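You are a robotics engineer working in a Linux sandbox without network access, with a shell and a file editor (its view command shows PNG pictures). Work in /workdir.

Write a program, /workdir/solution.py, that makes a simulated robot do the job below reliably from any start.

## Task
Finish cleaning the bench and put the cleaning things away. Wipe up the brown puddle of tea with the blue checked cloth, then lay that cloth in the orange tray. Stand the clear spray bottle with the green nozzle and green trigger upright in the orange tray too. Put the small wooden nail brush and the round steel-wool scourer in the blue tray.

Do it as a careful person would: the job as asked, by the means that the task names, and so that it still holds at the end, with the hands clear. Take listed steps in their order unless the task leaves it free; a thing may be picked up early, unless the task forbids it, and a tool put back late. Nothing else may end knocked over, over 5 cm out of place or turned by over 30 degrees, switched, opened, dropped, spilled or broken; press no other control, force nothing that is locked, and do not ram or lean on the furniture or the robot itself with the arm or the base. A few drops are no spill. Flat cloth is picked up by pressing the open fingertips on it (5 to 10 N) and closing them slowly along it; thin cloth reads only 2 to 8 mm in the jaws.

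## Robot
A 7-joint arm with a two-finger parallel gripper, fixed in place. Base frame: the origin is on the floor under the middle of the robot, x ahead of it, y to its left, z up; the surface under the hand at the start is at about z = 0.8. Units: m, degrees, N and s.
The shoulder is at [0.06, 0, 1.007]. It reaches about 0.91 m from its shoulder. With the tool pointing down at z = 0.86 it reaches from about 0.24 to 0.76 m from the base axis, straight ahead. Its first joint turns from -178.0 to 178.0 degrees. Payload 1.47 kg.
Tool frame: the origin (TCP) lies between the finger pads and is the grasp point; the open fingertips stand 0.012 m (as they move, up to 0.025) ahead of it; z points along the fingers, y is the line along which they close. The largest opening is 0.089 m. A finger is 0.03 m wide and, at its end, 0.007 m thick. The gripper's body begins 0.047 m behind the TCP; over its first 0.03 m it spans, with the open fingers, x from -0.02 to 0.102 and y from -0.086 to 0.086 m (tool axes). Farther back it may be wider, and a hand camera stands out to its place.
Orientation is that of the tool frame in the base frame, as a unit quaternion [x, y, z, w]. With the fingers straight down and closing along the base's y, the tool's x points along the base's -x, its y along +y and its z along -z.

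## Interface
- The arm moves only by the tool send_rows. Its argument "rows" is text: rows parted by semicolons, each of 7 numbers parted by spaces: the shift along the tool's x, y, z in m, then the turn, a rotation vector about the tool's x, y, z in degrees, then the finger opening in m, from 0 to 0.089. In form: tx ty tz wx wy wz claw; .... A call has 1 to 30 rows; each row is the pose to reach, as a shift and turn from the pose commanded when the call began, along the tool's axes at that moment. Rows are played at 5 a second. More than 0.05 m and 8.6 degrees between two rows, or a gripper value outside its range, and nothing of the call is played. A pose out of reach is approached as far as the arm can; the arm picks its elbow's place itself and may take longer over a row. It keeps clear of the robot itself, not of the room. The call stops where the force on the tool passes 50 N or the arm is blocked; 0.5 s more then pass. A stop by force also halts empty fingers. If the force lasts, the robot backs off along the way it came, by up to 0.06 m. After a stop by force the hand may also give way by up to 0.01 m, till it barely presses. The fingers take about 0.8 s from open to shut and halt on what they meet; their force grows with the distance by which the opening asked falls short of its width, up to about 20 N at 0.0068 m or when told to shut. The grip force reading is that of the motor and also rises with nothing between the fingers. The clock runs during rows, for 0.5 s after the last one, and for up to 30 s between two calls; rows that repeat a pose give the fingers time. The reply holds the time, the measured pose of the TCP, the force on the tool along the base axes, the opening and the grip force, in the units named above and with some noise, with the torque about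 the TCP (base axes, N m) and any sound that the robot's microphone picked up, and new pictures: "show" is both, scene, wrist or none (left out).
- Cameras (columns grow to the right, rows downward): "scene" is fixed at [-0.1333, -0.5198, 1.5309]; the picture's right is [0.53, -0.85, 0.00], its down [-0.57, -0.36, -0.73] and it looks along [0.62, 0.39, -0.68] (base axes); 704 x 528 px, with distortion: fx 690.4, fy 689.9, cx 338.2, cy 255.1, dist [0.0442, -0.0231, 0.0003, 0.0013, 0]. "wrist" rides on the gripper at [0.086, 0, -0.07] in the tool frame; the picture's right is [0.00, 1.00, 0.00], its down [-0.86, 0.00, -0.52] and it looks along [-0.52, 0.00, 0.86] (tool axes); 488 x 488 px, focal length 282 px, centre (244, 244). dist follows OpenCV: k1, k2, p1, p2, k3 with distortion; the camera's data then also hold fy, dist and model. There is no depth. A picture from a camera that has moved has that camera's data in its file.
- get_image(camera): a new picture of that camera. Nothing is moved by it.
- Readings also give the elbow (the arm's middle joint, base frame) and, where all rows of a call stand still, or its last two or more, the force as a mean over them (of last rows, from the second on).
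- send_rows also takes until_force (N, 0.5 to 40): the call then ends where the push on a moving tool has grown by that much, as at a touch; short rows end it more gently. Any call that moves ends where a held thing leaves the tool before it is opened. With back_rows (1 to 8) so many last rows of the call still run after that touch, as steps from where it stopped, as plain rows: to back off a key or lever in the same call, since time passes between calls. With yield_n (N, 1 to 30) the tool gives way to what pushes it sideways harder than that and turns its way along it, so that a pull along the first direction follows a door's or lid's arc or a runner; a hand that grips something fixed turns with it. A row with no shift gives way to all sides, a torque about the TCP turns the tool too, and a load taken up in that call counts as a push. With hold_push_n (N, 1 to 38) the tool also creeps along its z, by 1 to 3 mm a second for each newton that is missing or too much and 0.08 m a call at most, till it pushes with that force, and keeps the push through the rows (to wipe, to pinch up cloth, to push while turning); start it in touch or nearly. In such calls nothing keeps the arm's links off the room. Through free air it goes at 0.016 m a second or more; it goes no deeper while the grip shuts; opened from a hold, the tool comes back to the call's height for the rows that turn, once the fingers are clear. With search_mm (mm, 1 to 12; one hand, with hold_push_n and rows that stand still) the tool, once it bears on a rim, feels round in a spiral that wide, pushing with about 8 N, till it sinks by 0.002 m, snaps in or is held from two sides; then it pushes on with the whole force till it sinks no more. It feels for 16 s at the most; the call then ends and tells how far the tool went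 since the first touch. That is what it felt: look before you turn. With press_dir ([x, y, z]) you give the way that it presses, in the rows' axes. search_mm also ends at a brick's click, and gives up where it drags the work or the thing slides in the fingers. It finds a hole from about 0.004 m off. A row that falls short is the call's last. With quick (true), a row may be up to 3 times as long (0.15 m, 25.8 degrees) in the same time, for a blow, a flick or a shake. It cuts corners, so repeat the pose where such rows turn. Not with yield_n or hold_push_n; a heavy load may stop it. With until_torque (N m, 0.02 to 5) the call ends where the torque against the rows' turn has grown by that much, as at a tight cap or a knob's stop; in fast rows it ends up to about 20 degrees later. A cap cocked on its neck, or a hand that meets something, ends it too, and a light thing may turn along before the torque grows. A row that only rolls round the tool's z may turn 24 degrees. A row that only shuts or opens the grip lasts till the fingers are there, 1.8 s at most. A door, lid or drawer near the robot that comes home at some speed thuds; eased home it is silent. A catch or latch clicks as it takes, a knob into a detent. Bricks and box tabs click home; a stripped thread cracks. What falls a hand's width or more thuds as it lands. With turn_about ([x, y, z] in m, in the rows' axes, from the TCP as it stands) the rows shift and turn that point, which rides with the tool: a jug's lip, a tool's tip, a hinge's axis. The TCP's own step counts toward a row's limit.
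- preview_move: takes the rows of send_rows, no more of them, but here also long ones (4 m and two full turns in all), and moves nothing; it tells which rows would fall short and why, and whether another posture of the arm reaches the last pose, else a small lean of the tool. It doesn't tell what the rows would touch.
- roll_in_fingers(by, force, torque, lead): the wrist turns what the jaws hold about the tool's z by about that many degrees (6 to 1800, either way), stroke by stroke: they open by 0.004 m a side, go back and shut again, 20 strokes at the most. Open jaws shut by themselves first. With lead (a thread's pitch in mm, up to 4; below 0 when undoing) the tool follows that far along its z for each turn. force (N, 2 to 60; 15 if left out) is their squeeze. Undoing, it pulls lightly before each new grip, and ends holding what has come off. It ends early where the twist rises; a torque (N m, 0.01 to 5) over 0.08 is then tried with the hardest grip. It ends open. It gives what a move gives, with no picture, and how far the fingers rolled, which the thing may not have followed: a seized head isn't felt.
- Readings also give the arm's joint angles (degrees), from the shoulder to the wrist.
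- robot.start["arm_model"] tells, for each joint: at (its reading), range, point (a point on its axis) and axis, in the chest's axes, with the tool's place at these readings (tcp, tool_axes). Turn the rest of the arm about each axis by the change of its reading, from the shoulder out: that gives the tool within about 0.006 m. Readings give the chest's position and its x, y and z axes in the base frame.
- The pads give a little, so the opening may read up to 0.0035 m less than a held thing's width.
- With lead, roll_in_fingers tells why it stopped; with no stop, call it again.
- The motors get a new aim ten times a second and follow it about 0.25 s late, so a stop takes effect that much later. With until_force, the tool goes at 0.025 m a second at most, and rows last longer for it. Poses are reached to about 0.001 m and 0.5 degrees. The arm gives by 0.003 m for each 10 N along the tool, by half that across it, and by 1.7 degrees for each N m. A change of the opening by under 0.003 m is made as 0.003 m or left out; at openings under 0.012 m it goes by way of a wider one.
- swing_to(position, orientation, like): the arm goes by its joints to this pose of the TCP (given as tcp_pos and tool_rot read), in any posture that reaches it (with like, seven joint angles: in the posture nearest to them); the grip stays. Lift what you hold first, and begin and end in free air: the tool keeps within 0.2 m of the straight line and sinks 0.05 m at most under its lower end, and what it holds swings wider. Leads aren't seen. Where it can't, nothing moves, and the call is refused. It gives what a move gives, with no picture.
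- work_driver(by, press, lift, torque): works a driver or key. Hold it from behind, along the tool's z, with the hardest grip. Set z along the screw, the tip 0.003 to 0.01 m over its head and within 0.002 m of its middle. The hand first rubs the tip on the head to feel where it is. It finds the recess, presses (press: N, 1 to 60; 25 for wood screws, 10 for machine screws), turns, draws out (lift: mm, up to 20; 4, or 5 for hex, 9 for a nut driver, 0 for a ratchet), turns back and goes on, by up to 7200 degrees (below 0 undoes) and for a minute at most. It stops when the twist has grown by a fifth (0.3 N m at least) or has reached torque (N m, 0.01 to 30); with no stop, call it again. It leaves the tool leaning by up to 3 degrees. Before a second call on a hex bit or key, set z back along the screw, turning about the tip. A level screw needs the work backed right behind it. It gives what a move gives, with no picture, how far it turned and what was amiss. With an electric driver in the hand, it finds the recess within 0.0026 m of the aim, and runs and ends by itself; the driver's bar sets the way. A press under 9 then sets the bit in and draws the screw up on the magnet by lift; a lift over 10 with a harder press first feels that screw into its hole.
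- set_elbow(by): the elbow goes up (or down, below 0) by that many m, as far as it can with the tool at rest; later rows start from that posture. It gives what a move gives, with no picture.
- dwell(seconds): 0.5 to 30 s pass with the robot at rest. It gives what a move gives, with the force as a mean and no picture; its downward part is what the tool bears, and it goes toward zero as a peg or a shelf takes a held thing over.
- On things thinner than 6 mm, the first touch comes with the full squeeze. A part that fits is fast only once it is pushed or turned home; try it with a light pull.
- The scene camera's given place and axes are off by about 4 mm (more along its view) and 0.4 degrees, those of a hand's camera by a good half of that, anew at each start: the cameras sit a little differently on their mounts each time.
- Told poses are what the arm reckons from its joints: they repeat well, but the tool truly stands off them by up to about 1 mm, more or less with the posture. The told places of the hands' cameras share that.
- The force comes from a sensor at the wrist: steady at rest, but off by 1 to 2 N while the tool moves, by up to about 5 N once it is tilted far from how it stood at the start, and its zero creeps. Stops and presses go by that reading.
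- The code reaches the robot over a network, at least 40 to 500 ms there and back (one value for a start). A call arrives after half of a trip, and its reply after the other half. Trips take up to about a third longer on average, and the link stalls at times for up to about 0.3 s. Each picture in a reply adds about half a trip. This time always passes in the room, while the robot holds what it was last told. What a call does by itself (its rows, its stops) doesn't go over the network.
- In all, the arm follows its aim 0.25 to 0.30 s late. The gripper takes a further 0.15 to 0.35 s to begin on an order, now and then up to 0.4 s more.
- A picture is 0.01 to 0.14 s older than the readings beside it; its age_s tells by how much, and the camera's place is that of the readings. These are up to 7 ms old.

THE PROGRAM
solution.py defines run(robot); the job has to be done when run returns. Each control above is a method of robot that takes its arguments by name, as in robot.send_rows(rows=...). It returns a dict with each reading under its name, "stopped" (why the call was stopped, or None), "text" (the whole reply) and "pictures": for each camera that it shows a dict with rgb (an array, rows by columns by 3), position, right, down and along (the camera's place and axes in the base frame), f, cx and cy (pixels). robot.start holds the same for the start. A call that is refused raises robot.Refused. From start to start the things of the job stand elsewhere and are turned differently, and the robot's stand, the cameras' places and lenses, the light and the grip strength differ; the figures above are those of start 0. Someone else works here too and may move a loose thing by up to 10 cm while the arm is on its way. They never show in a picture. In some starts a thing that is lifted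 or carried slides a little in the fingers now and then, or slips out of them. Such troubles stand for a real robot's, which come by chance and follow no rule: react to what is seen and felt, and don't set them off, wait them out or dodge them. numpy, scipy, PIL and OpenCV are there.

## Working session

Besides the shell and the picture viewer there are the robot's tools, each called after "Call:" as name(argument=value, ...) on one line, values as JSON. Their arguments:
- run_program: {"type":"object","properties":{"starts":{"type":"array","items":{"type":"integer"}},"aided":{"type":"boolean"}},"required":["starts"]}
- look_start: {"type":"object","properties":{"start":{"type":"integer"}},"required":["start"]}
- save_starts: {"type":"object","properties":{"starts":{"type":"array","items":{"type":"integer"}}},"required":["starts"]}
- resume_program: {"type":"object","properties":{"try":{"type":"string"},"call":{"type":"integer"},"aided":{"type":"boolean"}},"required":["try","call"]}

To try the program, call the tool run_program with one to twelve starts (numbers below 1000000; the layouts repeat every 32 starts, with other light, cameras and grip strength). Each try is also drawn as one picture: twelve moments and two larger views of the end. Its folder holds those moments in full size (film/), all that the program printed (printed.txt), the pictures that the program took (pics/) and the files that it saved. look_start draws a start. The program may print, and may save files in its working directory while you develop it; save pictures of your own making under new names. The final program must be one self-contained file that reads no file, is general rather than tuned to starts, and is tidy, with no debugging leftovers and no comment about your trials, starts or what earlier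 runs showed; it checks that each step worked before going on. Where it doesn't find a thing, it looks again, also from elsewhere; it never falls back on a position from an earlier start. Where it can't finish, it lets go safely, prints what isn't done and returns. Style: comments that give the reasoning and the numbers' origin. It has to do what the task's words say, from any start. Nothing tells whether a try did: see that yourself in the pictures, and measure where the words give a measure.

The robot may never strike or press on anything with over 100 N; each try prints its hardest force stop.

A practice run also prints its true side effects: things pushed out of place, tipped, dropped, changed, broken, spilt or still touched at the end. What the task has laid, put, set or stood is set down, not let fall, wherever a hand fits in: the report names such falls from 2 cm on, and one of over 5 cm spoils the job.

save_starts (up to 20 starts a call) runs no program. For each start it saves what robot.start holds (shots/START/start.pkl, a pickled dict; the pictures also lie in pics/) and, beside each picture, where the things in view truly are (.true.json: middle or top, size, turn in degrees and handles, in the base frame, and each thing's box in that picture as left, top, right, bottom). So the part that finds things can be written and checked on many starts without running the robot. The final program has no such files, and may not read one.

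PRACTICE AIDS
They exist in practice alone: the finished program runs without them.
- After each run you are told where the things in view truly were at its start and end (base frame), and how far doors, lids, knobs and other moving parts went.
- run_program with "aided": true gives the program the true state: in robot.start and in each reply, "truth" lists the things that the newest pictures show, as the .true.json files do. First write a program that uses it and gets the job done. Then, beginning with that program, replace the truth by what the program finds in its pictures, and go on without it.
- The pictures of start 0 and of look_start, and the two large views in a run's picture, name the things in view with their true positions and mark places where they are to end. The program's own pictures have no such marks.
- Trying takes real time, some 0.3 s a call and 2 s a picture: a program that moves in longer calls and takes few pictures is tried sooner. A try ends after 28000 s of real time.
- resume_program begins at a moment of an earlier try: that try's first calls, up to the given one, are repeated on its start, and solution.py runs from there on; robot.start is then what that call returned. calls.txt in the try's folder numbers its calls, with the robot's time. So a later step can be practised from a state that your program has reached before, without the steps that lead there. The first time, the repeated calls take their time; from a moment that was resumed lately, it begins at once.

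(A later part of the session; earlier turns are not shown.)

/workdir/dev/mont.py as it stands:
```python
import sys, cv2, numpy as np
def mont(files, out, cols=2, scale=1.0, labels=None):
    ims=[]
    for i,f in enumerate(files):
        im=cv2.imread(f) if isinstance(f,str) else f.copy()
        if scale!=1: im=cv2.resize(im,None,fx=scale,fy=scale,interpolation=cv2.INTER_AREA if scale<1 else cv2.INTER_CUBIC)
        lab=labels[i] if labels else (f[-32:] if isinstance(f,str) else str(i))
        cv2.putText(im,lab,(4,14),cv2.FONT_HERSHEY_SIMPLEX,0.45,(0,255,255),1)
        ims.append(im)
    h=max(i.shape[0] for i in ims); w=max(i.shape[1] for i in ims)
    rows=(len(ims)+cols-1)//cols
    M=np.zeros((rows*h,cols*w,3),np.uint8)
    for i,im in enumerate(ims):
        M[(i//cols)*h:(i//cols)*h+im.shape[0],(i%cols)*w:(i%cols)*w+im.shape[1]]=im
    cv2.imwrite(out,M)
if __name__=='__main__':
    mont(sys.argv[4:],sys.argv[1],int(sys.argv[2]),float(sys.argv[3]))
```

```bash
cd /workdir; python3 dev/mont.py view/m1.png 4 0.7 shots/{18,19,20,21,22,23,24,25,26,27,28,29}/pics/000_scene.png
python3 dev/mont.py view/m2.png 5 0.75 shots/{1,2,3,4,5,6,7,9,12,14,17,21,22,28,30}/pics/000_wrist.png
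python3 - <<'E'
import pickle,numpy as np
np.set_printoptions(precision=3,suppress=True)
for s in range(40):
    st=pickle.load(open(f'shots/{s}/start.pkl','rb'))
    p=st['pictures']['scene'];w=st['pictures']['wrist']
    print(s,p['position'],p['along'],p['f'],p['rgb'].shape,w['f'],w['rgb'].shape,'dist' in w,st['tool_rot'],st['joint angles'],st['chest axes'][0])
E
```

```text
0 [-0.133 -0.52   1.531] [ 0.621  0.391 -0.679] 690.4 (528, 704, 3) 281.8 (488, 488, 3) False [0.0, 1.0, 0.0, 0.001] [-35.9, -29.4, 15.5, 123.4, 7.5, 85.0, 157.1] [1.0, -0.0002, 0.0]
1 [ 0.237 -0.656  1.657] [ 0.189  0.538 -0.821] 722.5 (528, 704, 3) 281.8 (488, 488, 3) False [0.0, 1.0, -0.001, -0.001] [62.2, -30.7, -28.0, 127.0, -14.1, 81.0, -140.1] [1.0, -0.0002, 0.0]
2 [0.599 0.66  1.548] [-0.159 -0.738 -0.656] 532.3 (528, 704, 3) 281.8 (488, 488, 3) False [0.0, 1.0, 0.0, 0.0] [-28.5, 0.5, -1.7, 95.8, 0.0, 83.7, 149.8] [1.0, -0.0002, 0.0]
3 [ 0.014 -0.714  1.471] [ 0.526  0.577 -0.624] 679.0 (528, 704, 3) 281.8 (488, 488, 3) False [0.001, 1.0, -0.001, 0.0] [-92.1, -52.6, 49.9, 116.3, 38.2, 100.8, 132.3] [1.0, -0.0002, 0.0]
4 [-0.011 -0.616  1.589] [ 0.491  0.476 -0.73 ] 713.2 (528, 704, 3) 281.8 (488, 488, 3) False [0.0, 1.0, 0.001, 0.0] [66.4, -30.9, -29.0, 116.4, -14.4, 91.1, -139.4] [1.0, -0.0002, 0.0]
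5 [-0.031 -0.601  1.59 ] [ 0.443  0.475 -0.761] 675.0 (528, 704, 3) 281.8 (488, 488, 3) False [0.0, 1.0, 0.0, 0.001] [-43.4, -15.9, 23.2, 118.0, 6.4, 76.7, 157.5] [1.0, -0.0002, 0.0]
6 [-0.084 -0.512  1.548] [ 0.607  0.399 -0.687] 648.4 (528, 704, 3) 281.8 (488, 488, 3) False [-0.001, 1.0, 0.0, 0.001] [-43.8, 3.2, 8.1, 83.7, -0.4, 93.1, 144.2] [1.0, 0.0, 0.0]
7 [ 0.728 -0.62   1.686] [-0.312  0.438 -0.843] 547.5 (528, 704, 3) 281.8 (488, 488, 3) False [0.001, 1.0, 0.0, 0.0] [-53.5, -17.8, -0.6, 118.6, -0.2, 79.2, 126.0] [1.0, -0.0002, 0.0]
8 [ 0.069 -0.631  1.6  ] [ 0.436  0.488 -0.756] 722.5 (528, 704, 3) 281.8 (488, 488, 3) False [0.004, 1.0, -0.002, 0.001] [73.4, -37.2, -36.5, 123.9, -21.3, 87.7, -135.7] [1.0, -0.0002, 0.0]
9 [0.544 0.575 1.688] [-0.119 -0.653 -0.748] 524.4 (528, 704, 3) 281.8 (488, 488, 3) False [-0.001, 1.0, -0.001, 0.0] [-67.2, -0.5, -0.3, 89.9, 0.0, 90.4, 112.4] [1.0, -0.0002, 0.0]
10 [ 0.7   -0.651  1.81 ] [-0.25   0.393 -0.885] 627.2 (528, 704, 3) 281.8 (488, 488, 3) False [0.002, 1.0, -0.001, 0.0] [66.0, -52.2, -47.2, 127.9, -35.6, 92.7, -149.3] [1.0, -0.0002, 0.0]
11 [0.345 0.614 1.722] [ 0.108 -0.597 -0.795] 428.3 (528, 704, 3) 281.8 (488, 488, 3) False [0.0, 1.0, 0.0, 0.0] [-59.3, -7.4, -1.9, 106.6, -0.2, 80.8, 118.8] [1.0, -0.0002, 0.0]
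12 [-0.027 -0.485  1.653] [ 0.484  0.313 -0.817] 722.5 (528, 704, 3) 281.8 (488, 488, 3) False [0.0, 1.0, 0.0, 0.0] [-88.8, -47.0, 47.3, 106.1, 34.2, 106.7, 138.7] [1.0, -0.0002, 0.0]
13 [0.029 0.694 1.506] [ 0.388 -0.652 -0.651] 476.7 (528, 704, 3) 281.8 (488, 488, 3) False [0.0, 1.0, 0.0, 0.0] [-26.5, -2.1, 1.2, 98.2, 0.0, 84.0, 154.7] [1.0, -0.0002, 0.0]
14 [ 0.85  -0.586  1.701] [-0.387  0.413 -0.824] 683.2 (528, 704, 3) 281.8 (488, 488, 3) False [0.0, 1.0, 0.0, 0.001] [-105.6, -67.7, 41.5, 118.3, 42.8, 115.4, 114.7] [1.0, -0.0002, 0.0]
15 [0.119 0.626 1.463] [ 0.317 -0.717 -0.621] 477.1 (528, 704, 3) 281.8 (488, 488, 3) False [0.0, 1.0, 0.0, 0.0] [-36.3, -21.6, 7.0, 120.9, 2.6, 80.6, 149.8] [1.0, -0.0002, 0.0]
16 [0.467 0.811 1.469] [-0.03  -0.811 -0.585] 535.8 (528, 704, 3) 281.8 (488, 488, 3) False [0.001, 1.0, 0.0, 0.0] [81.8, -59.5, -47.6, 123.6, -40.5, 101.7, -137.0] [1.0, 0.0, 0.0]
17 [0.333 0.796 1.513] [ 0.056 -0.757 -0.651] 536.8 (528, 704, 3) 281.8 (488, 488, 3) False [-0.001, 1.0, 0.0, 0.0] [-39.2, -9.6, 2.7, 104.0, 0.4, 85.6, 143.3] [1.0, -0.0002, 0.0]
18 [-0.148 -0.584  1.425] [ 0.641  0.514 -0.57 ] 722.5 (528, 704, 3) 281.8 (488, 488, 3) False [0.001, 1.0, 0.0, 0.0] [-34.3, -4.9, 2.5, 100.6, 0.2, 84.3, 148.1] [1.0, -0.0002, 0.0]
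19 [0.202 0.773 1.519] [ 0.222 -0.727 -0.649] 492.3 (528, 704, 3) 281.8 (488, 488, 3) False [0.0, 1.0, 0.0, -0.001] [-28.6, -2.7, 0.7, 105.2, 0.0, 77.6, 152.0] [1.0, -0.0002, 0.0]
20 [0.263 0.632 1.64 ] [ 0.154 -0.636 -0.756] 460.8 (528, 704, 3) 281.8 (488, 488, 3) False [0.001, 1.0, 0.0, -0.001] [77.2, -38.6, -53.7, 103.2, -30.8, 100.5, -155.7] [1.0, -0.0002, 0.0]
21 [0.245 1.016 1.595] [ 0.193 -0.721 -0.665] 622.7 (528, 704, 3) 281.8 (488, 488, 3) False [-0.001, 1.0, -0.001, 0.0] [70.1, -31.7, -30.3, 114.4, -15.5, 93.7, -137.3] [1.0, 0.0004, 0.0]
22 [0.554 0.646 1.709] [-0.151 -0.601 -0.785] 518.7 (528, 704, 3) 281.8 (488, 488, 3) False [0.0, 1.0, 0.0, 0.0] [-35.6, -19.2, 16.4, 114.5, 5.4, 84.0, 159.4] [1.0, -0.0002, 0.0]
23 [ 0.757 -0.657  1.722] [-0.317  0.463 -0.827] 594.4 (528, 704, 3) 281.8 (488, 488, 3) False [0.001, 1.0, 0.0, 0.001] [74.1, -54.4, -39.4, 122.7, -32.0, 102.3, -139.0] [1.0, -0.0002, 0.0]
24 [ 0.472 -0.718  1.703] [-0.102  0.554 -0.826] 612.1 (528, 704, 3) 281.8 (488, 488, 3) False [0.0, 1.0, 0.0, 0.001] [-88.9, -45.2, 51.7, 105.3, 35.0, 103.7, 142.3] [1.0, -0.0002, 0.0]
25 [0.263 0.67  1.508] [ 0.192 -0.728 -0.658] 498.4 (528, 704, 3) 281.8 (488, 488, 3) False [0.0, 1.0, 0.001, 0.0] [69.9, -53.6, -48.8, 125.5, -37.4, 94.9, -148.0] [1.0, -0.0002, 0.0]
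26 [ 0.021 -0.673  1.496] [ 0.505  0.576 -0.643] 722.5 (528, 704, 3) 281.8 (488, 488, 3) False [0.001, 1.0, 0.001, 0.0] [84.9, -38.0, -47.9, 108.0, -27.4, 98.5, -140.6] [1.0, -0.0002, 0.0]
27 [ 0.14  -0.65   1.756] [ 0.24   0.462 -0.854] 722.5 (528, 704, 3) 281.8 (488, 488, 3) False [0.0, 1.0, 0.0, 0.0] [-42.9, -15.6, 22.6, 112.1, 6.0, 82.4, 158.1] [1.0, -0.0002, 0.0]
28 [0.785 0.523 1.744] [-0.454 -0.495 -0.741] 653.9 (528, 704, 3) 281.8 (488, 488, 3) False [-0.001, 1.0, 0.001, 0.0] [72.6, -49.4, -45.6, 127.0, -32.8, 91.8, -142.2] [1.0, -0.0002, 0.0]
29 [0.444 0.675 1.551] [ 0.016 -0.743 -0.669] 494.9 (528, 704, 3) 281.8 (488, 488, 3) False [0.0, 1.0, 0.001, -0.001] [-11.7, -10.8, -34.1, 96.7, -6.1, 92.4, 134.4] [1.0, -0.0002, 0.0]
30 [-0.012 -0.465  1.679] [ 0.504  0.302 -0.809] 676.6 (528, 704, 3) 281.8 (488, 488, 3) False [0.0, 1.0, 0.0, 0.0] [-43.4, -13.2, 19.4, 101.6, 4.4, 90.9, 155.6] [1.0, -0.0002, 0.0]
31 [-0.012 -0.713  1.513] [ 0.43   0.578 -0.694] 704.5 (528, 704, 3) 281.8 (488, 488, 3) False [0.0, 1.0, 0.0, 0.001] [-35.9, -12.6, -2.6, 114.1, -0.6, 78.4, 141.7] [1.0, -0.0002, 0.0]
32 [ 0.064 -0.481  1.713] [ 0.366  0.284 -0.886] 649.6 (528, 704, 3) 281.8 (488, 488, 3) False [0.0, 1.0, -0.001, 0.0] [-57.9, -9.7, 33.7, 100.8, 5.3, 87.2, 155.1] [1.0, -0.0002, 0.0]
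33 [0.31  1.027 1.645] [ 0.095 -0.813 -0.575] 718.5 (528, 704, 3) 281.8 (488, 488, 3) False [0.0, 1.0, 0.0, 0.0] [-33.7, -5.6, 2.2, 108.4, 0.2, 77.1, 148.5] [1.0, -0.0002, 0.0]
34 [0.4   0.678 1.532] [ 0.046 -0.747 -0.664] 502.7 (528, 704, 3) 281.8 (488, 488, 3) False [-0.001, 1.0, 0.0, 0.0] [-57.8, -23.5, 0.0, 125.3, 0.0, 78.1, 122.1] [1.0, -0.0002, 0.0]
35 [0.544 0.593 1.642] [-0.054 -0.684 -0.727] 557.2 (528, 704, 3) 281.8 (488, 488, 3) False [0.0, 1.0, 0.0, 0.0] [-31.5, -5.1, -9.1, 104.6, -0.8, 80.4, 139.6] [1.0, -0.0002, 0.0]
36 [ 0.77  -0.612  1.659] [-0.375  0.423 -0.825] 507.9 (528, 704, 3) 281.8 (488, 488, 3) False [0.0, 1.0, 0.0, 0.0] [68.6, -49.9, -44.6, 121.1, -32.8, 97.7, -148.8] [1.0, -0.0002, 0.0]
37 [0.193 0.482 1.724] [ 0.169 -0.514 -0.841] 444.9 (528, 704, 3) 281.8 (488, 488, 3) False [0.0, 1.0, -0.001, 0.0] [-62.7, -25.9, 0.2, 124.0, 0.1, 81.8, 117.5] [1.0, -0.0002, 0.0]
38 [0.645 0.481 1.746] [-0.135 -0.59  -0.796] 648.4 (528, 704, 3) 281.8 (488, 488, 3) False [0.0, 1.0, 0.0, 0.0] [-44.6, -14.3, 15.7, 113.2, 3.9, 80.5, 150.0] [1.0, 0.0, 0.0]
39 [0.318 0.667 1.54 ] [ 0.115 -0.729 -0.675] 496.0 (528, 704, 3) 281.8 (488, 488, 3) False [0.0, 1.0, 0.0, 0.0] [-43.5, -15.7, 24.1, 110.5, 6.4, 83.9, 159.1] [1.0, -0.0002, 0.0]
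```

View /workdir/view/m1.png

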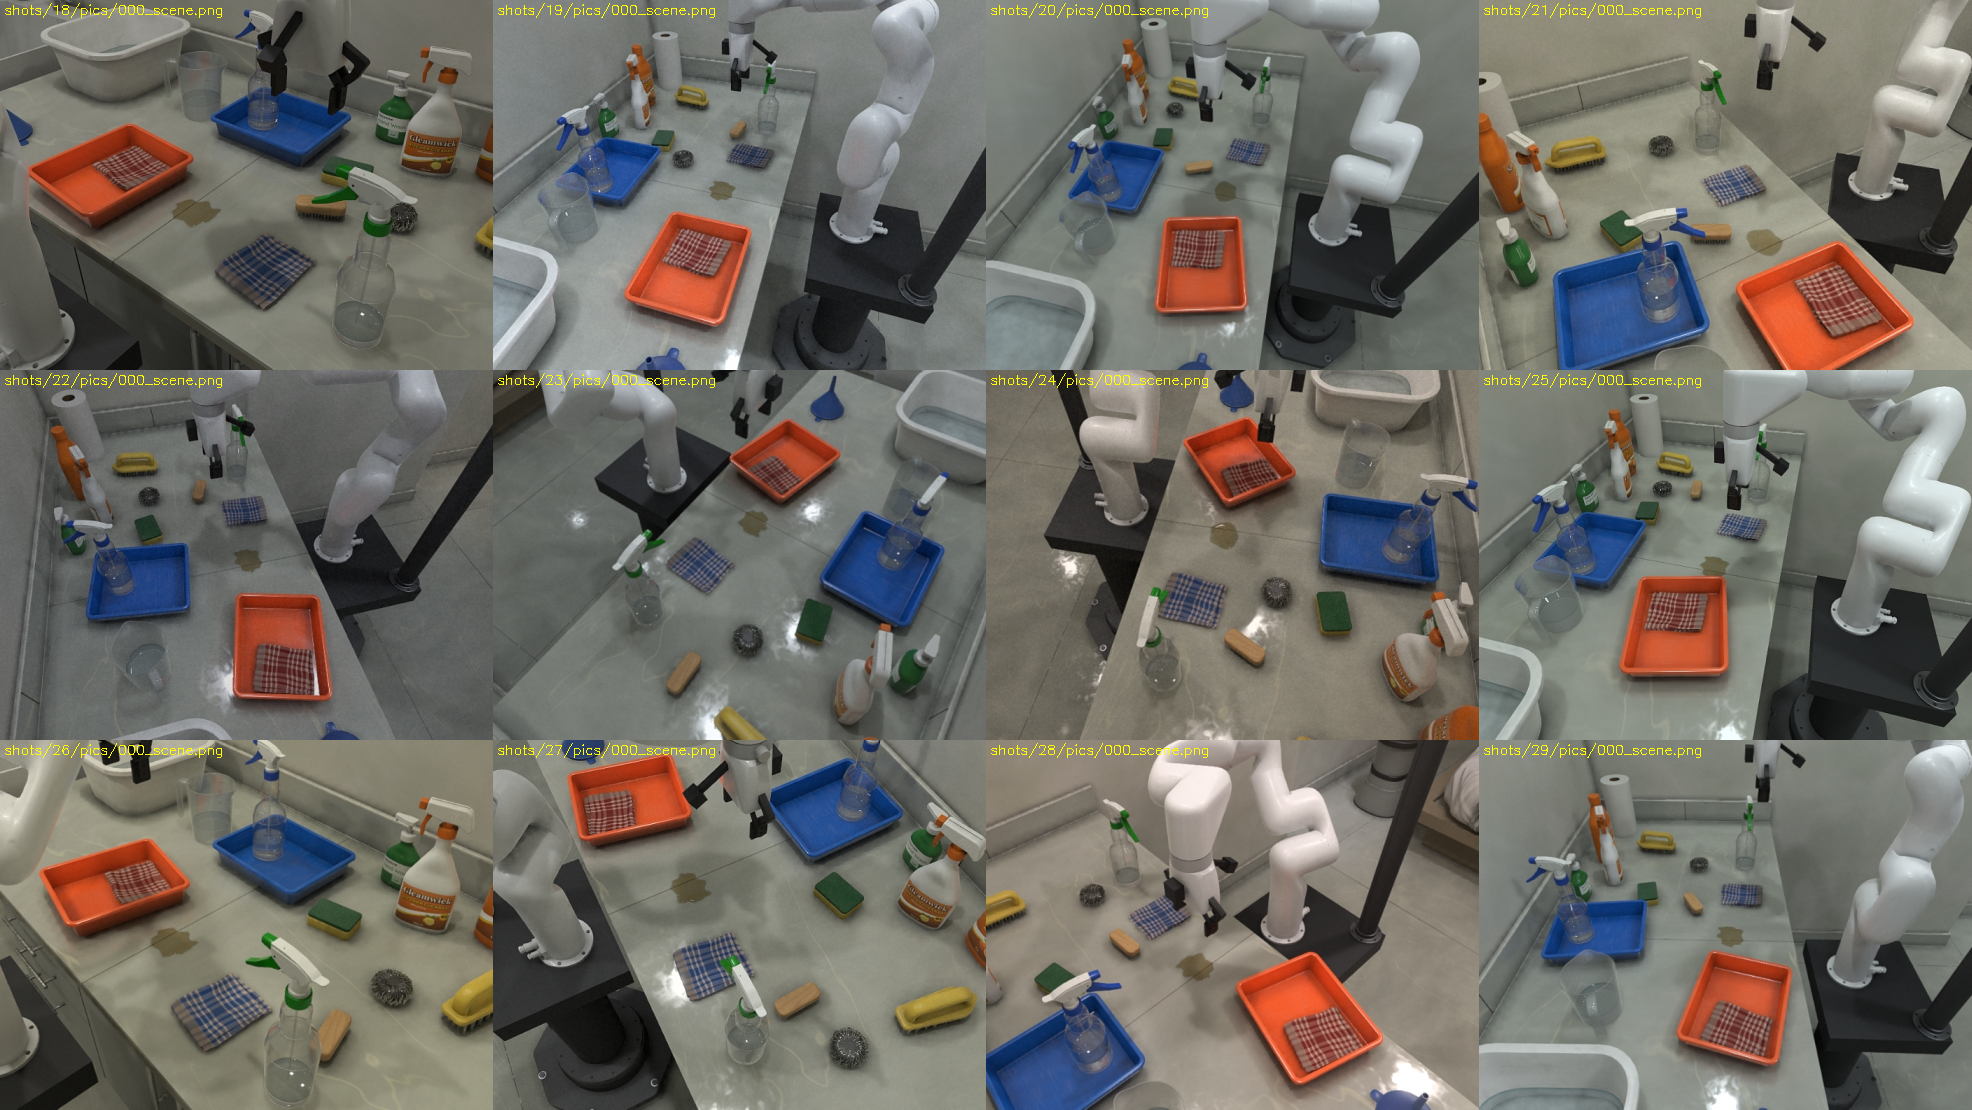

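View /workdir/view/m2.png

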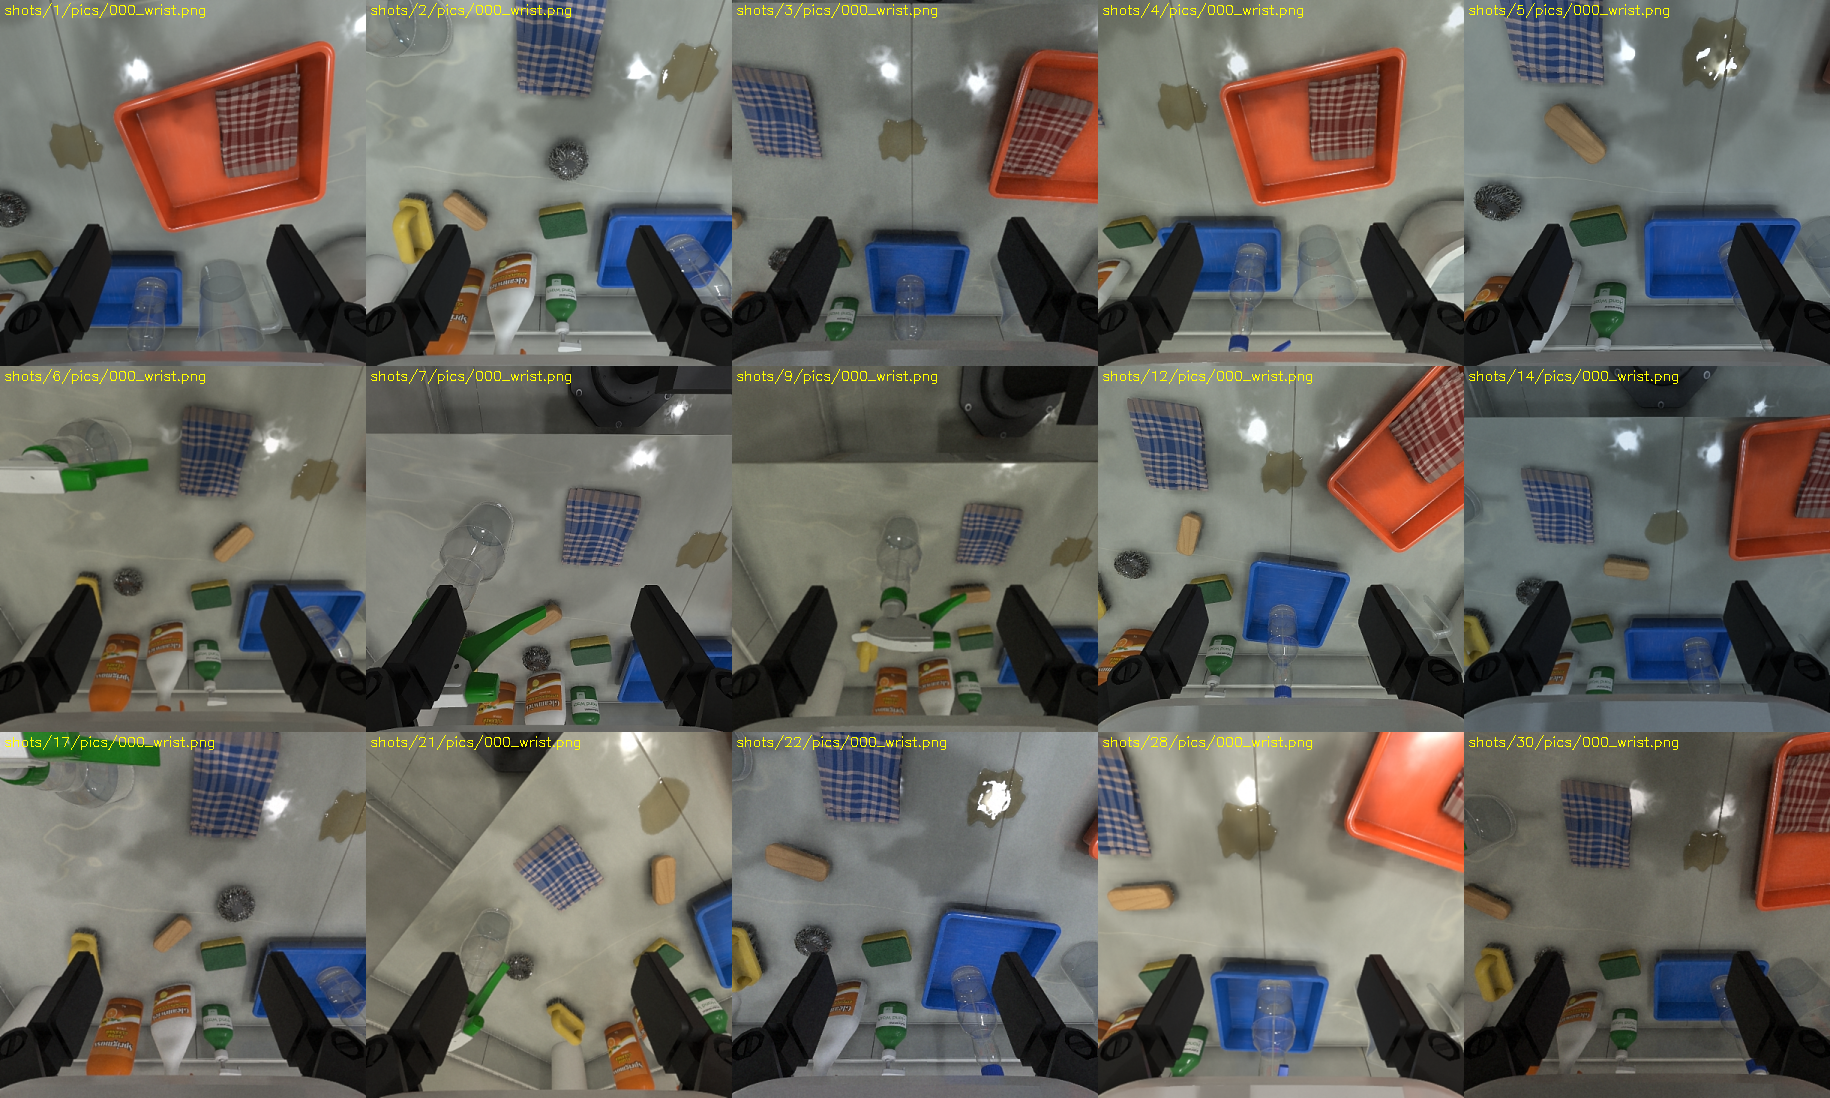

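```bash
cd /workdir; cat > dev/base.py <<'E'
import math, pickle, time, os
import cv2, numpy as np
from scipy.spatial.transform import Rotation as Rot
np.set_printoptions(precision=4, suppress=True, linewidth=200)
Z=np.array([0,0,1.])
def frame(yaw, lean=0.0, roll=0.0):
    """tool x toward heading yaw, fingers down, leaning toward heading by lean."""
    base=np.array([[1,0,0],[0,-1,0],[0,0,-1.]])
    return Rot.from_euler('ZYX',[yaw,-lean,roll],degrees=True).as_matrix()@base
class Hand:
    def __init__(s,robot):
        s.r=robot; s.last=robot.start; s.gap=0.089; s.n=0
    @property
    def p(s): return np.array(s.last['tcp_pos'],float)
    @property
    def R(s): return Rot.from_quat(s.last['tool_rot']).as_matrix()
    def log(s,tag):
        l=s.last
        print(tag,'t',l['time'],'p',l['tcp_pos'],'F',l['wrist_force'],'gap',l['finger_gap'],l['grasp_force'],'q',l.get('joint angles'),'stop',l['stopped'])
    def rows(s,way,step=0.04,turn=8):
        p0,R0=s.p,s.R; p,R=p0,R0; rows=[]
        for w in way:
            q,Q=np.array(w[0],float),w[1]
            rv=Rot.from_matrix(R.T@Q).as_rotvec()
            n=max(1,math.ceil(np.linalg.norm(q-p)/step),math.ceil(np.degrees(np.linalg.norm(rv))/turn))
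            for i in range(1,n+1):
                rows.append((p+(q-p)*i/n,R@Rot.from_rotvec(rv*i/n).as_matrix()))
            p,R=q,Q
        return rows
    def send(s,poses,gaps=None,**kw):
        p0,R0=s.p,s.R
        txt=[]
        for i,(p,R) in enumerate(poses):
            g=s.gap if gaps is None else gaps[i]
            txt.append(' '.join('%.5f'%v for v in [*(R0.T@(p-p0)),*Rot.from_matrix(R0.T@R).as_rotvec(degrees=True),g]))
        if gaps is not None: s.gap=gaps[-1]
        s.last=s.r.send_rows(rows=';'.join(txt),**kw)
        return s.last
    def go(s,*way,step=0.04,turn=8,**kw):
        rows=s.rows(way,step,turn)
        for i in range(0,len(rows),20):
            s.send(rows[i:i+20],**kw)
            if s.last['stopped']: break
        s.log('go')
    def grip(s,gap,n=1,**kw):
        gs=list(np.linspace(s.gap,gap,n+1)[1:])
        s.send([(s.p,s.R)]*n,gs,**kw); s.log('grip')
    def pic(s,cam='wrist',tag=''):
        r=s.r.get_image(camera=cam)
        d=dict(r['pictures'][cam]); d['truth']=r.get('truth'); d['tag']=tag; d['cam']=cam
        d['reading']={k:v for k,v in s.last.items() if k not in('pictures','truth')}
        pickle.dump(d,open('v%03d_%s.pkl'%(s.n,tag),'wb')); s.n+=1
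        return d
def polar(az,r,z): return np.array([0.06+r*math.cos(math.radians(az)),r*math.sin(math.radians(az)),z])
E
cat > dev/mk.sh <<'E'
#!/bin/bash
cat /workdir/dev/base.py "$@" > /workdir/solution.py
E
chmod +x dev/mk.sh
cat > dev/e1.py <<'E'
def run(robot):
    print(os.getcwd(), os.path.exists('/workdir/dev/base.py'), [k for k in dir(robot) if not k.startswith('_')])
    h=Hand(robot); h.log('start')
    h.go((np.array([*h.p[:2],1.2]),h.R))
    print(h.last['text']); print(h.last.keys())
    az=math.degrees(math.atan2(h.p[1],h.p[0]-0.06))
    y0=math.degrees(math.atan2(h.R[1,0],h.R[0,0])); j7=h.last['joint angles'][6]
    sg=np.sign(j7)
    h.go((h.p,frame(y0+sg*80)),(h.p,frame(az)))
    for a in (-55,-25,5,35):
        h.go((polar(a,0.42,1.22),frame(a,20))); h.pic(tag='sv'); 
    h.pic('scene')
    print(robot.preview_move(rows='0.5 0 0.2 0 0 0 0.089')['text'])
    for a in (0,-30):
        h.go((polar(a,0.6,1.2),frame(a,25))); h.pic(tag='sv'); 
    h.pic('scene')
    h.go((np.array([0.42,-0.40,1.2]),frame(-45,10))); h.pic(tag='b')
    h.go((np.array([0.35,-0.46,1.15]),frame(-90,0))); h.pic(tag='b')
    h.go((np.array([0.35,-0.46,1.12]),frame(-90,0))); h.pic(tag='b');h.pic('scene')
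    h.go((np.array([0.35,-0.46,1.2]),frame(-90,0)))
    h.go((np.array([0.50,-0.2,1.2]),frame(0,0)))
    h.go((np.array([0.55,-0.25,1.0]),frame(0,0))); h.pic('scene')
    h.go((np.array([0.55,-0.25,1.0]),frame(60,0))); h.pic('scene')
    h.go((np.array([0.55,-0.25,1.0]),frame(120,0))); h.pic('scene')
    h.grip(0.036); h.pic('scene');h.pic()
    h.grip(0.0); h.pic('scene');h.pic()
    print(h.last['text'])
E
dev/mk.sh dev/e1.py
```

```text
(no output)
```

Call:
run_program(starts=[0], aided=true)

```text
start 0: the program ran to its end; ended at 55 s after 39 calls; force stops 0; side effects: none; picture: runs/003_start0/film.png
truly, at the start (base frame, m): checked cloth middle [0.367, -0.279, 0.803], its own corners [[0.434, -0.341, 0.805], [0.437, -0.337, 0.806], [0.419, -0.339, 0.809], [0.418, -0.334, 0.808]], 26% lying open; tray top [0.411, 0.139, 0.804], turned -100.0 degrees; green-topped spray bottle middle [0.35, -0.46, 0.907], turned -90.0 degrees; nail brush middle [0.515, -0.171, 0.817], turned -177.0 degrees; tray top [0.76, -0.04, 0.804], turned -90.0 degrees; steel scourer middle [0.653, -0.413, 0.817], turned 26.0 degrees; green nozzle middle [0.35, -0.406, 1.064], turned to 0.0 degrees (shut 0.0, open 90.0); green trigger middle [0.35, -0.405, 1.028], turned to -0.0 degrees (shut 0.0, open 30.0); checked cloth middle [0.411, 0.084, 0.807], its own corners [[0.466, 0.011, 0.809], [0.47, 0.015, 0.81], [0.452, 0.015, 0.813], [0.451, 0.021, 0.813]], 27% lying open; plastic tray middle [0.411, 0.139, 0.826], turned -100.0 degrees; spray head middle [0.35, -0.458, 0.941], turned -90.0 degrees; spray head middle [0.771, 0.022, 0.945], turned -97.0 degrees; blue nozzle middle [0.778, 0.073, 1.068], turned to 0.0 degrees (shut 0.0, open 90.0);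 blue trigger middle [0.778, 0.074, 1.032], turned to -0.0 degrees (shut 0.0, open 30.0); sponge middle [0.69, -0.26, 0.816]; blue-topped spray bottle middle [0.771, 0.019, 0.911], turned -97.0 degrees
truly, at the end (base frame, m): checked cloth middle [0.367, -0.279, 0.803], its own corners [[0.434, -0.341, 0.805], [0.437, -0.337, 0.806], [0.419, -0.339, 0.809], [0.418, -0.334, 0.808]], 26% lying open; tray top [0.411, 0.139, 0.804], turned -100.0 degrees; green-topped spray bottle middle [0.35, -0.46, 0.907], turned -90.0 degrees; nail brush middle [0.515, -0.171, 0.817], turned -177.0 degrees; tray top [0.76, -0.04, 0.804], turned -90.0 degrees; steel scourer middle [0.653, -0.413, 0.817], turned 26.0 degrees; sponge middle [0.69, -0.26, 0.816]; green trigger middle [0.35, -0.405, 1.028], turned to -0.0 degrees (shut 0.0, open 30.0); green nozzle middle [0.35, -0.406, 1.064], turned to 0.0 degrees (shut 0.0, open 90.0); kitchen cleaner trigger middle [0.817, -0.336, 1.025], turned to -0.0 degrees (shut 0.0, open 20.0); spray head middle [0.35, -0.458, 0.941], turned -90.0 degrees; kitchen cleaner middle [0.83, -0.37, 0.935], turned -70.0 degrees; plastic tray middle [0.76, -0.04, 0.826], turned -90.0 degrees; spray head middle [0.771, 0.022, 0.945], turned -97.0 degrees; soap dispenser pump middle [0.91, -0.25, 0.958], slid to -0.0 (shut 0.0, open 0.013); blue-topped spray bottle middle [0.771, 0.019, 0.911], turned -97.0 degrees
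truly, parts that move: green nozzle turns from 0 (shut) to 90 (open) degrees: 0 at the start, 0 to 0 on the way, 0 at the end; green trigger turns from 0 (shut) to 30 (open) degrees: -0 at the start, -0 to -0 on the way, -0 at the end; blue nozzle turns from 0 (shut) to 90 (open) degrees: 0 at the start, 0 to 0 on the way, 0 at the end; blue trigger turns from 0 (shut) to 30 (open) degrees: -0 at the start, -0 to -0 on the way, -0 at the end; kitchen cleaner trigger turns from 0 (shut) to 20 (open) degrees: -0 at the start, -0 to -0 on the way, -0 at the end; soap dispenser pump slides from 0 (shut) to 13 (open) mm: -0 at the start, -0 to -0 on the way, -0 at the end
, -0.1782, 1.2191] F [-0.4, 0.2, -0.5] gap 0.0888 0.1 q [-9.6, -22.8, -10.9, 103.6, -6.3, 79.2, 4.7] stop None
go t 16.6 p [0.478, 0.036, 1.2204] F [0.0, 0.1, -0.4] gap 0.0888 0.0 q [3.1, -22.6, 1.4, 103.9, 0.6, 78.4, -0.8] stop None
go t 19.1 p [0.4047, 0.2414, 1.221] F [-0.1, 0.3, -0.4] gap 0.0888 0.0 q [15.8, -23.0, 13.5, 103.3, 7.4, 79.2, -5.8] stop None
would fall short: row 1 (row 1: the arm is stretched; short by 0.302 m and 0.0 degrees; no clear posture reaches the last pose from here)
go t 23.8 p [0.6593, 0.0009, 1.2003] F [0.0, 0.2, -0.4] gap 0.0888 0.1 q [0.8, 7.6, -0.9, 78.3, 0.4, 69.3, 0.1] stop None
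go t 26.7 p [0.5808, -0.2991, 1.2006] F [-0.1, 0.5, -1.0] gap 0.0888 0.1 q [-16.0, 7.9, -15.8, 78.2, 3.1, 69.1, -1.8] stop None
go t 30.3 p [0.421, -0.4002, 1.1992] F [-0.2, 0.3, -0.3] gap 0.0888 0.2 q [-27.3, 9.9, -24.6, 70.0, 4.7, 90.7, -5.5] stop None
go t 32.8 p [0.3493, -0.4598, 1.1501] F [-0.4, 0.6, 0.3] gap 0.0888 0.1 q [-35.2, 20.2, -32.3, 63.2, 10.9, 99.4, 25.9] stop None
go t 34.4 p [0.3501, -0.4601, 1.12] F [0.0, 0.6, -0.2] gap 0.0888 0.1 q [-33.2, 18.0, -32.2, 71.5, 9.5, 93.4, 26.2] stop None
go t 37.6 p [0.3491, -0.4608, 1.1992] F [0.0, 0.5, -0.2] gap 0.0888 0.1 q [-43.1, 29.1, -31.3, 40.2, 16.1, 113.3, 25.4] stop None
go t 41.0 p [0.5009, -0.2001, 1.1998] F [-0.1, 0.8, -0.5] gap 0.0888 0.0 q [-14.1, 8.1, -11.9, 68.3, 1.5, 103.4, -25.5] stop None
go t 43.0 p [0.5495, -0.2502, 1.0002] F [0.0, 0.3, 0.2] gap 0.0888 0.0 q [-16.0, 14.9, -12.6, 93.1, 3.2, 72.6, -29.2] stop None
go t 46.0 p [0.5495, -0.2496, 0.9996] F [-0.3, 0.4, -0.4] gap 0.0888 0.1 q [-21.5, 14.6, -6.5, 93.3, 2.0, 72.3, -88.3] stop None
go t 49.0 p [0.5501, -0.2505, 0.9997] F [-0.3, 0.5, -0.2] gap 0.0888 0.0 q [-26.5, 14.7, -0.6, 93.0, 0.0, 72.4, -147.2] stop None
grip t 51.0 p [0.5503, -0.2501, 0.9997] F [-0.2, 0.6, -0.3] gap 0.036 0.0 q [-26.5, 14.7, -0.6, 93.0, 0.0, 72.4, -147.0] stop None
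grip t 53.7 p [0.5503, -0.2501, 0.9997] F [-0.1, 0.7, -0.3] gap 0.0 14.9 q [-26.5, 14.7, -0.6, 93.0, 0.0, 72.4, -147.0] stop None
time: 53.7
tcp_pos: [0.5503, -0.2501, 0.9997]
tool_rot: [0.5, 0.866, -0.001, -0.002]
wrist_force: [-0.1, 0.7, -0.3]
mean force: [-0.16, 0.59, -0.31]
torque: [-0.1, -0.02, 0.01]
finger_gap: 0.0
grasp_force: 14.9
joint angles: [-26.5, 14.7, -0.6, 93.0, 0.0, 72.4, -147.0]
elbow: [0.172, -0.0559, 1.277]
joints allow a turn about the tool's z of: [330.0, -30.0]
chest position: [0.0001, 0.0, 1.0069]
chest axes: [[1.0, 0.0, 0.0], [0.0, 1.0, 0.0], [0.0, 0.0, 1.0]]
```

```bash
cd /workdir; ls runs/003_start0 runs/003_start0/*/; head -30 runs/003_start0/printed.txt; head -8 runs/003_start0/calls.txt; python3 dev/mont.py view/m1.png 4 1.0 runs/003_start0/pics/*wrist.png;  python3 dev/mont.py view/m2.png 3 0.9 runs/003_start0/pics/*scene.png
```

```text
runs/003_start0:
calls.txt
film
film.png
pics
printed.txt
solution.py
v000_sv.pkl
v001_sv.pkl
v002_sv.pkl
v003_sv.pkl
v004_.pkl
v005_sv.pkl
v006_sv.pkl
v007_.pkl
v008_b.pkl
v009_b.pkl
v010_b.pkl
v011_.pkl
v012_.pkl
v013_.pkl
v014_.pkl
v015_.pkl
v016_.pkl
v017_.pkl
v018_.pkl

runs/003_start0/film/:
00_0s.png
01_6s.png
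02_19s.png
03_20s.png
04_27s.png
05_33s.png
06_35s.png
07_43s.png
08_46s.png
09_49s.png
10_54s.png
11_55s.png

runs/003_start0/pics/:
000_scene.json
000_scene.png
000_wrist.json
000_wrist.png
006_wrist.json
006_wrist.png
009_wrist.json
009_wrist.png
011_wrist.json
011_wrist.png
013_wrist.json
013_wrist.png
015_scene.json
015_scene.png
018_wrist.json
018_wrist.png
021_wrist.json
021_wrist.png
022_scene.json
022_scene.png
024_wrist.json
024_wrist.png
027_wrist.json
027_wrist.png
029_wrist.json
029_wrist.png
030_scene.json
030_scene.png
035_scene.json
035_scene.png
037_scene.json
037_scene.png
039_scene.json
039_scene.png
041_scene.json
041_scene.png
042_wrist.json
042_wrist.png
044_scene.json
044_scene.png
045_wrist.json
045_wrist.png
/workdir/runs/003_start0 True ['Refused', 'start']
start t 0.0 p [0.382, -0.0866, 1.0874] F [0.0, 0.0, 0.0] gap 0.0888 0.0 q [-35.9, -29.4, 15.5, 123.4, 7.5, 85.0, 157.1] stop None
go t 1.4 p [0.3814, -0.0868, 1.2005] F [-0.2, 0.3, -0.5] gap 0.0888 0.1 q [-36.8, -23.3, 14.9, 99.7, 6.0, 102.6, 158.3] stop None
time: 1.4
tcp_pos: [0.3814, -0.0868, 1.2005]
tool_rot: [0.001, 1.0, -0.001, 0.002]
wrist_force: [-0.2, 0.3, -0.5]
torque: [-0.04, -0.02, 0.0]
finger_gap: 0.0888
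grasp_force: 0.1
joint angles: [-36.8, -23.3, 14.9, 99.7, 6.0, 102.6, 158.3]
elbow: [0.0128, 0.0521, 1.2958]
joints allow a turn about the tool's z of: [20.0, -360.0]
chest position: [0.0001, 0.0, 1.0069]
chest axes: [[1.0, 0.0, 0.0], [0.0, 1.0, 0.0], [0.0, 0.0, 1.0]]
dict_keys(['stopped', 'text', 'time', 'tcp_pos', 'tool_rot', 'wrist_force', 'torque', 'finger_gap', 'grasp_force', 'joint angles', 'elbow', "joints allow a turn about the tool's z of", 'chest position', 'chest axes', 'truth', 'pictures'])
go t 7.7 p [0.3815, -0.0866, 1.2009] F [0.0, 0.3, -0.1] gap 0.0888 0.0 q [-6.1, -22.1, -6.2, 99.4, -2.4, 102.6, 3.2] stop None
go t 10.7 p [0.3025, -0.3435, 1.2194] F [-0.2, 0.3, -0.2] gap 0.0888 0.1 q [-21.9, -25.0, -22.8, 103.5, -13.0, 79.9, 10.5] stop None
go t 14.1 p [0.4396, -0.1782, 1.2191] F [-0.4, 0.2, -0.5] gap 0.0888 0.1 q [-9.6, -22.8, -10.9, 103.6, -6.3, 79.2, 4.7] stop None
go t 16.6 p [0.478, 0.036, 1.2204] F [0.0, 0.1, -0.4] gap 0.0888 0.0 q [3.1, -22.6, 1.4, 103.9, 0.6, 78.4, -0.8] stop None
go t 19.1 p [0.4047, 0.2414, 1.221] F [-0.1, 0.3, -0.4] gap 0.0888 0.0 q [15.8, -23.0, 13.5, 103.3, 7.4, 79.2, -5.8] stop None
would fall short: row 1 (row 1: the arm is stretched; short by 0.302 m and 0.0 degrees; no clear posture reaches the last pose from here)
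go t 23.8 p [0.6593, 0.0009, 1.2003] F [0.0, 0.2, -0.4] gap 0.0888 0.1 q [0.8, 7.6, -0.9, 78.3, 0.4, 69.3, 0.1] stop None
go t 26.7 p [0.5808, -0.2991, 1.2006] F [-0.1, 0.5, -1.0] gap 0.0888 0.1 q [-16.0, 7.9, -15.8, 78.2, 3.1, 69.1, -1.8] stop None
go t 30.3 p [0.421, -0.4002, 1.1992] F [-0.2, 0.3, -0.3] gap 0.0888 0.2 q [-27.3, 9.9, -24.6, 70.0, 4.7, 90.7, -5.5] stop None
go t 32.8 p [0.3493, -0.4598, 1.1501] F [-0.4, 0.6, 0.3] gap 0.0888 0.1 q [-35.2, 20.2, -32.3, 63.2, 10.9, 99.4, 25.9] stop None
go t 34.4 p [0.3501, -0.4601, 1.12] F [0.0, 0.6, -0.2] gap 0.0888 0.1 q [-33.2, 18.0, -32.2, 71.5, 9.5, 93.4, 26.2] stop None
go t 37.6 p [0.3491, -0.4608, 1.1992] F [0.0, 0.5, -0.2] gap 0.0888 0.1 q [-43.1, 29.1, -31.3, 40.2, 16.1, 113.3, 25.4] stop None
go t 41.0 p [0.5009, -0.2001, 1.1998] F [-0.1, 0.8, -0.5] gap 0.0888 0.0 q [-14.1, 8.1, -11.9, 68.3, 1.5, 103.4, -25.5] stop None
go t 43.0 p [0.5495, -0.2502, 1.0002] F [0.0, 0.3, 0.2] gap 0.0888 0.0 q [-16.0, 14.9, -12.6, 93.1, 3.2, 72.6, -29.2] stop None
1 1.4 s send_rows
2 6.2 s send_rows
3 7.7 s send_rows
4 10.7 s send_rows
5 11.0 s get_image
6 14.1 s send_rows
7 14.4 s get_image
8 16.6 s send_rows
```

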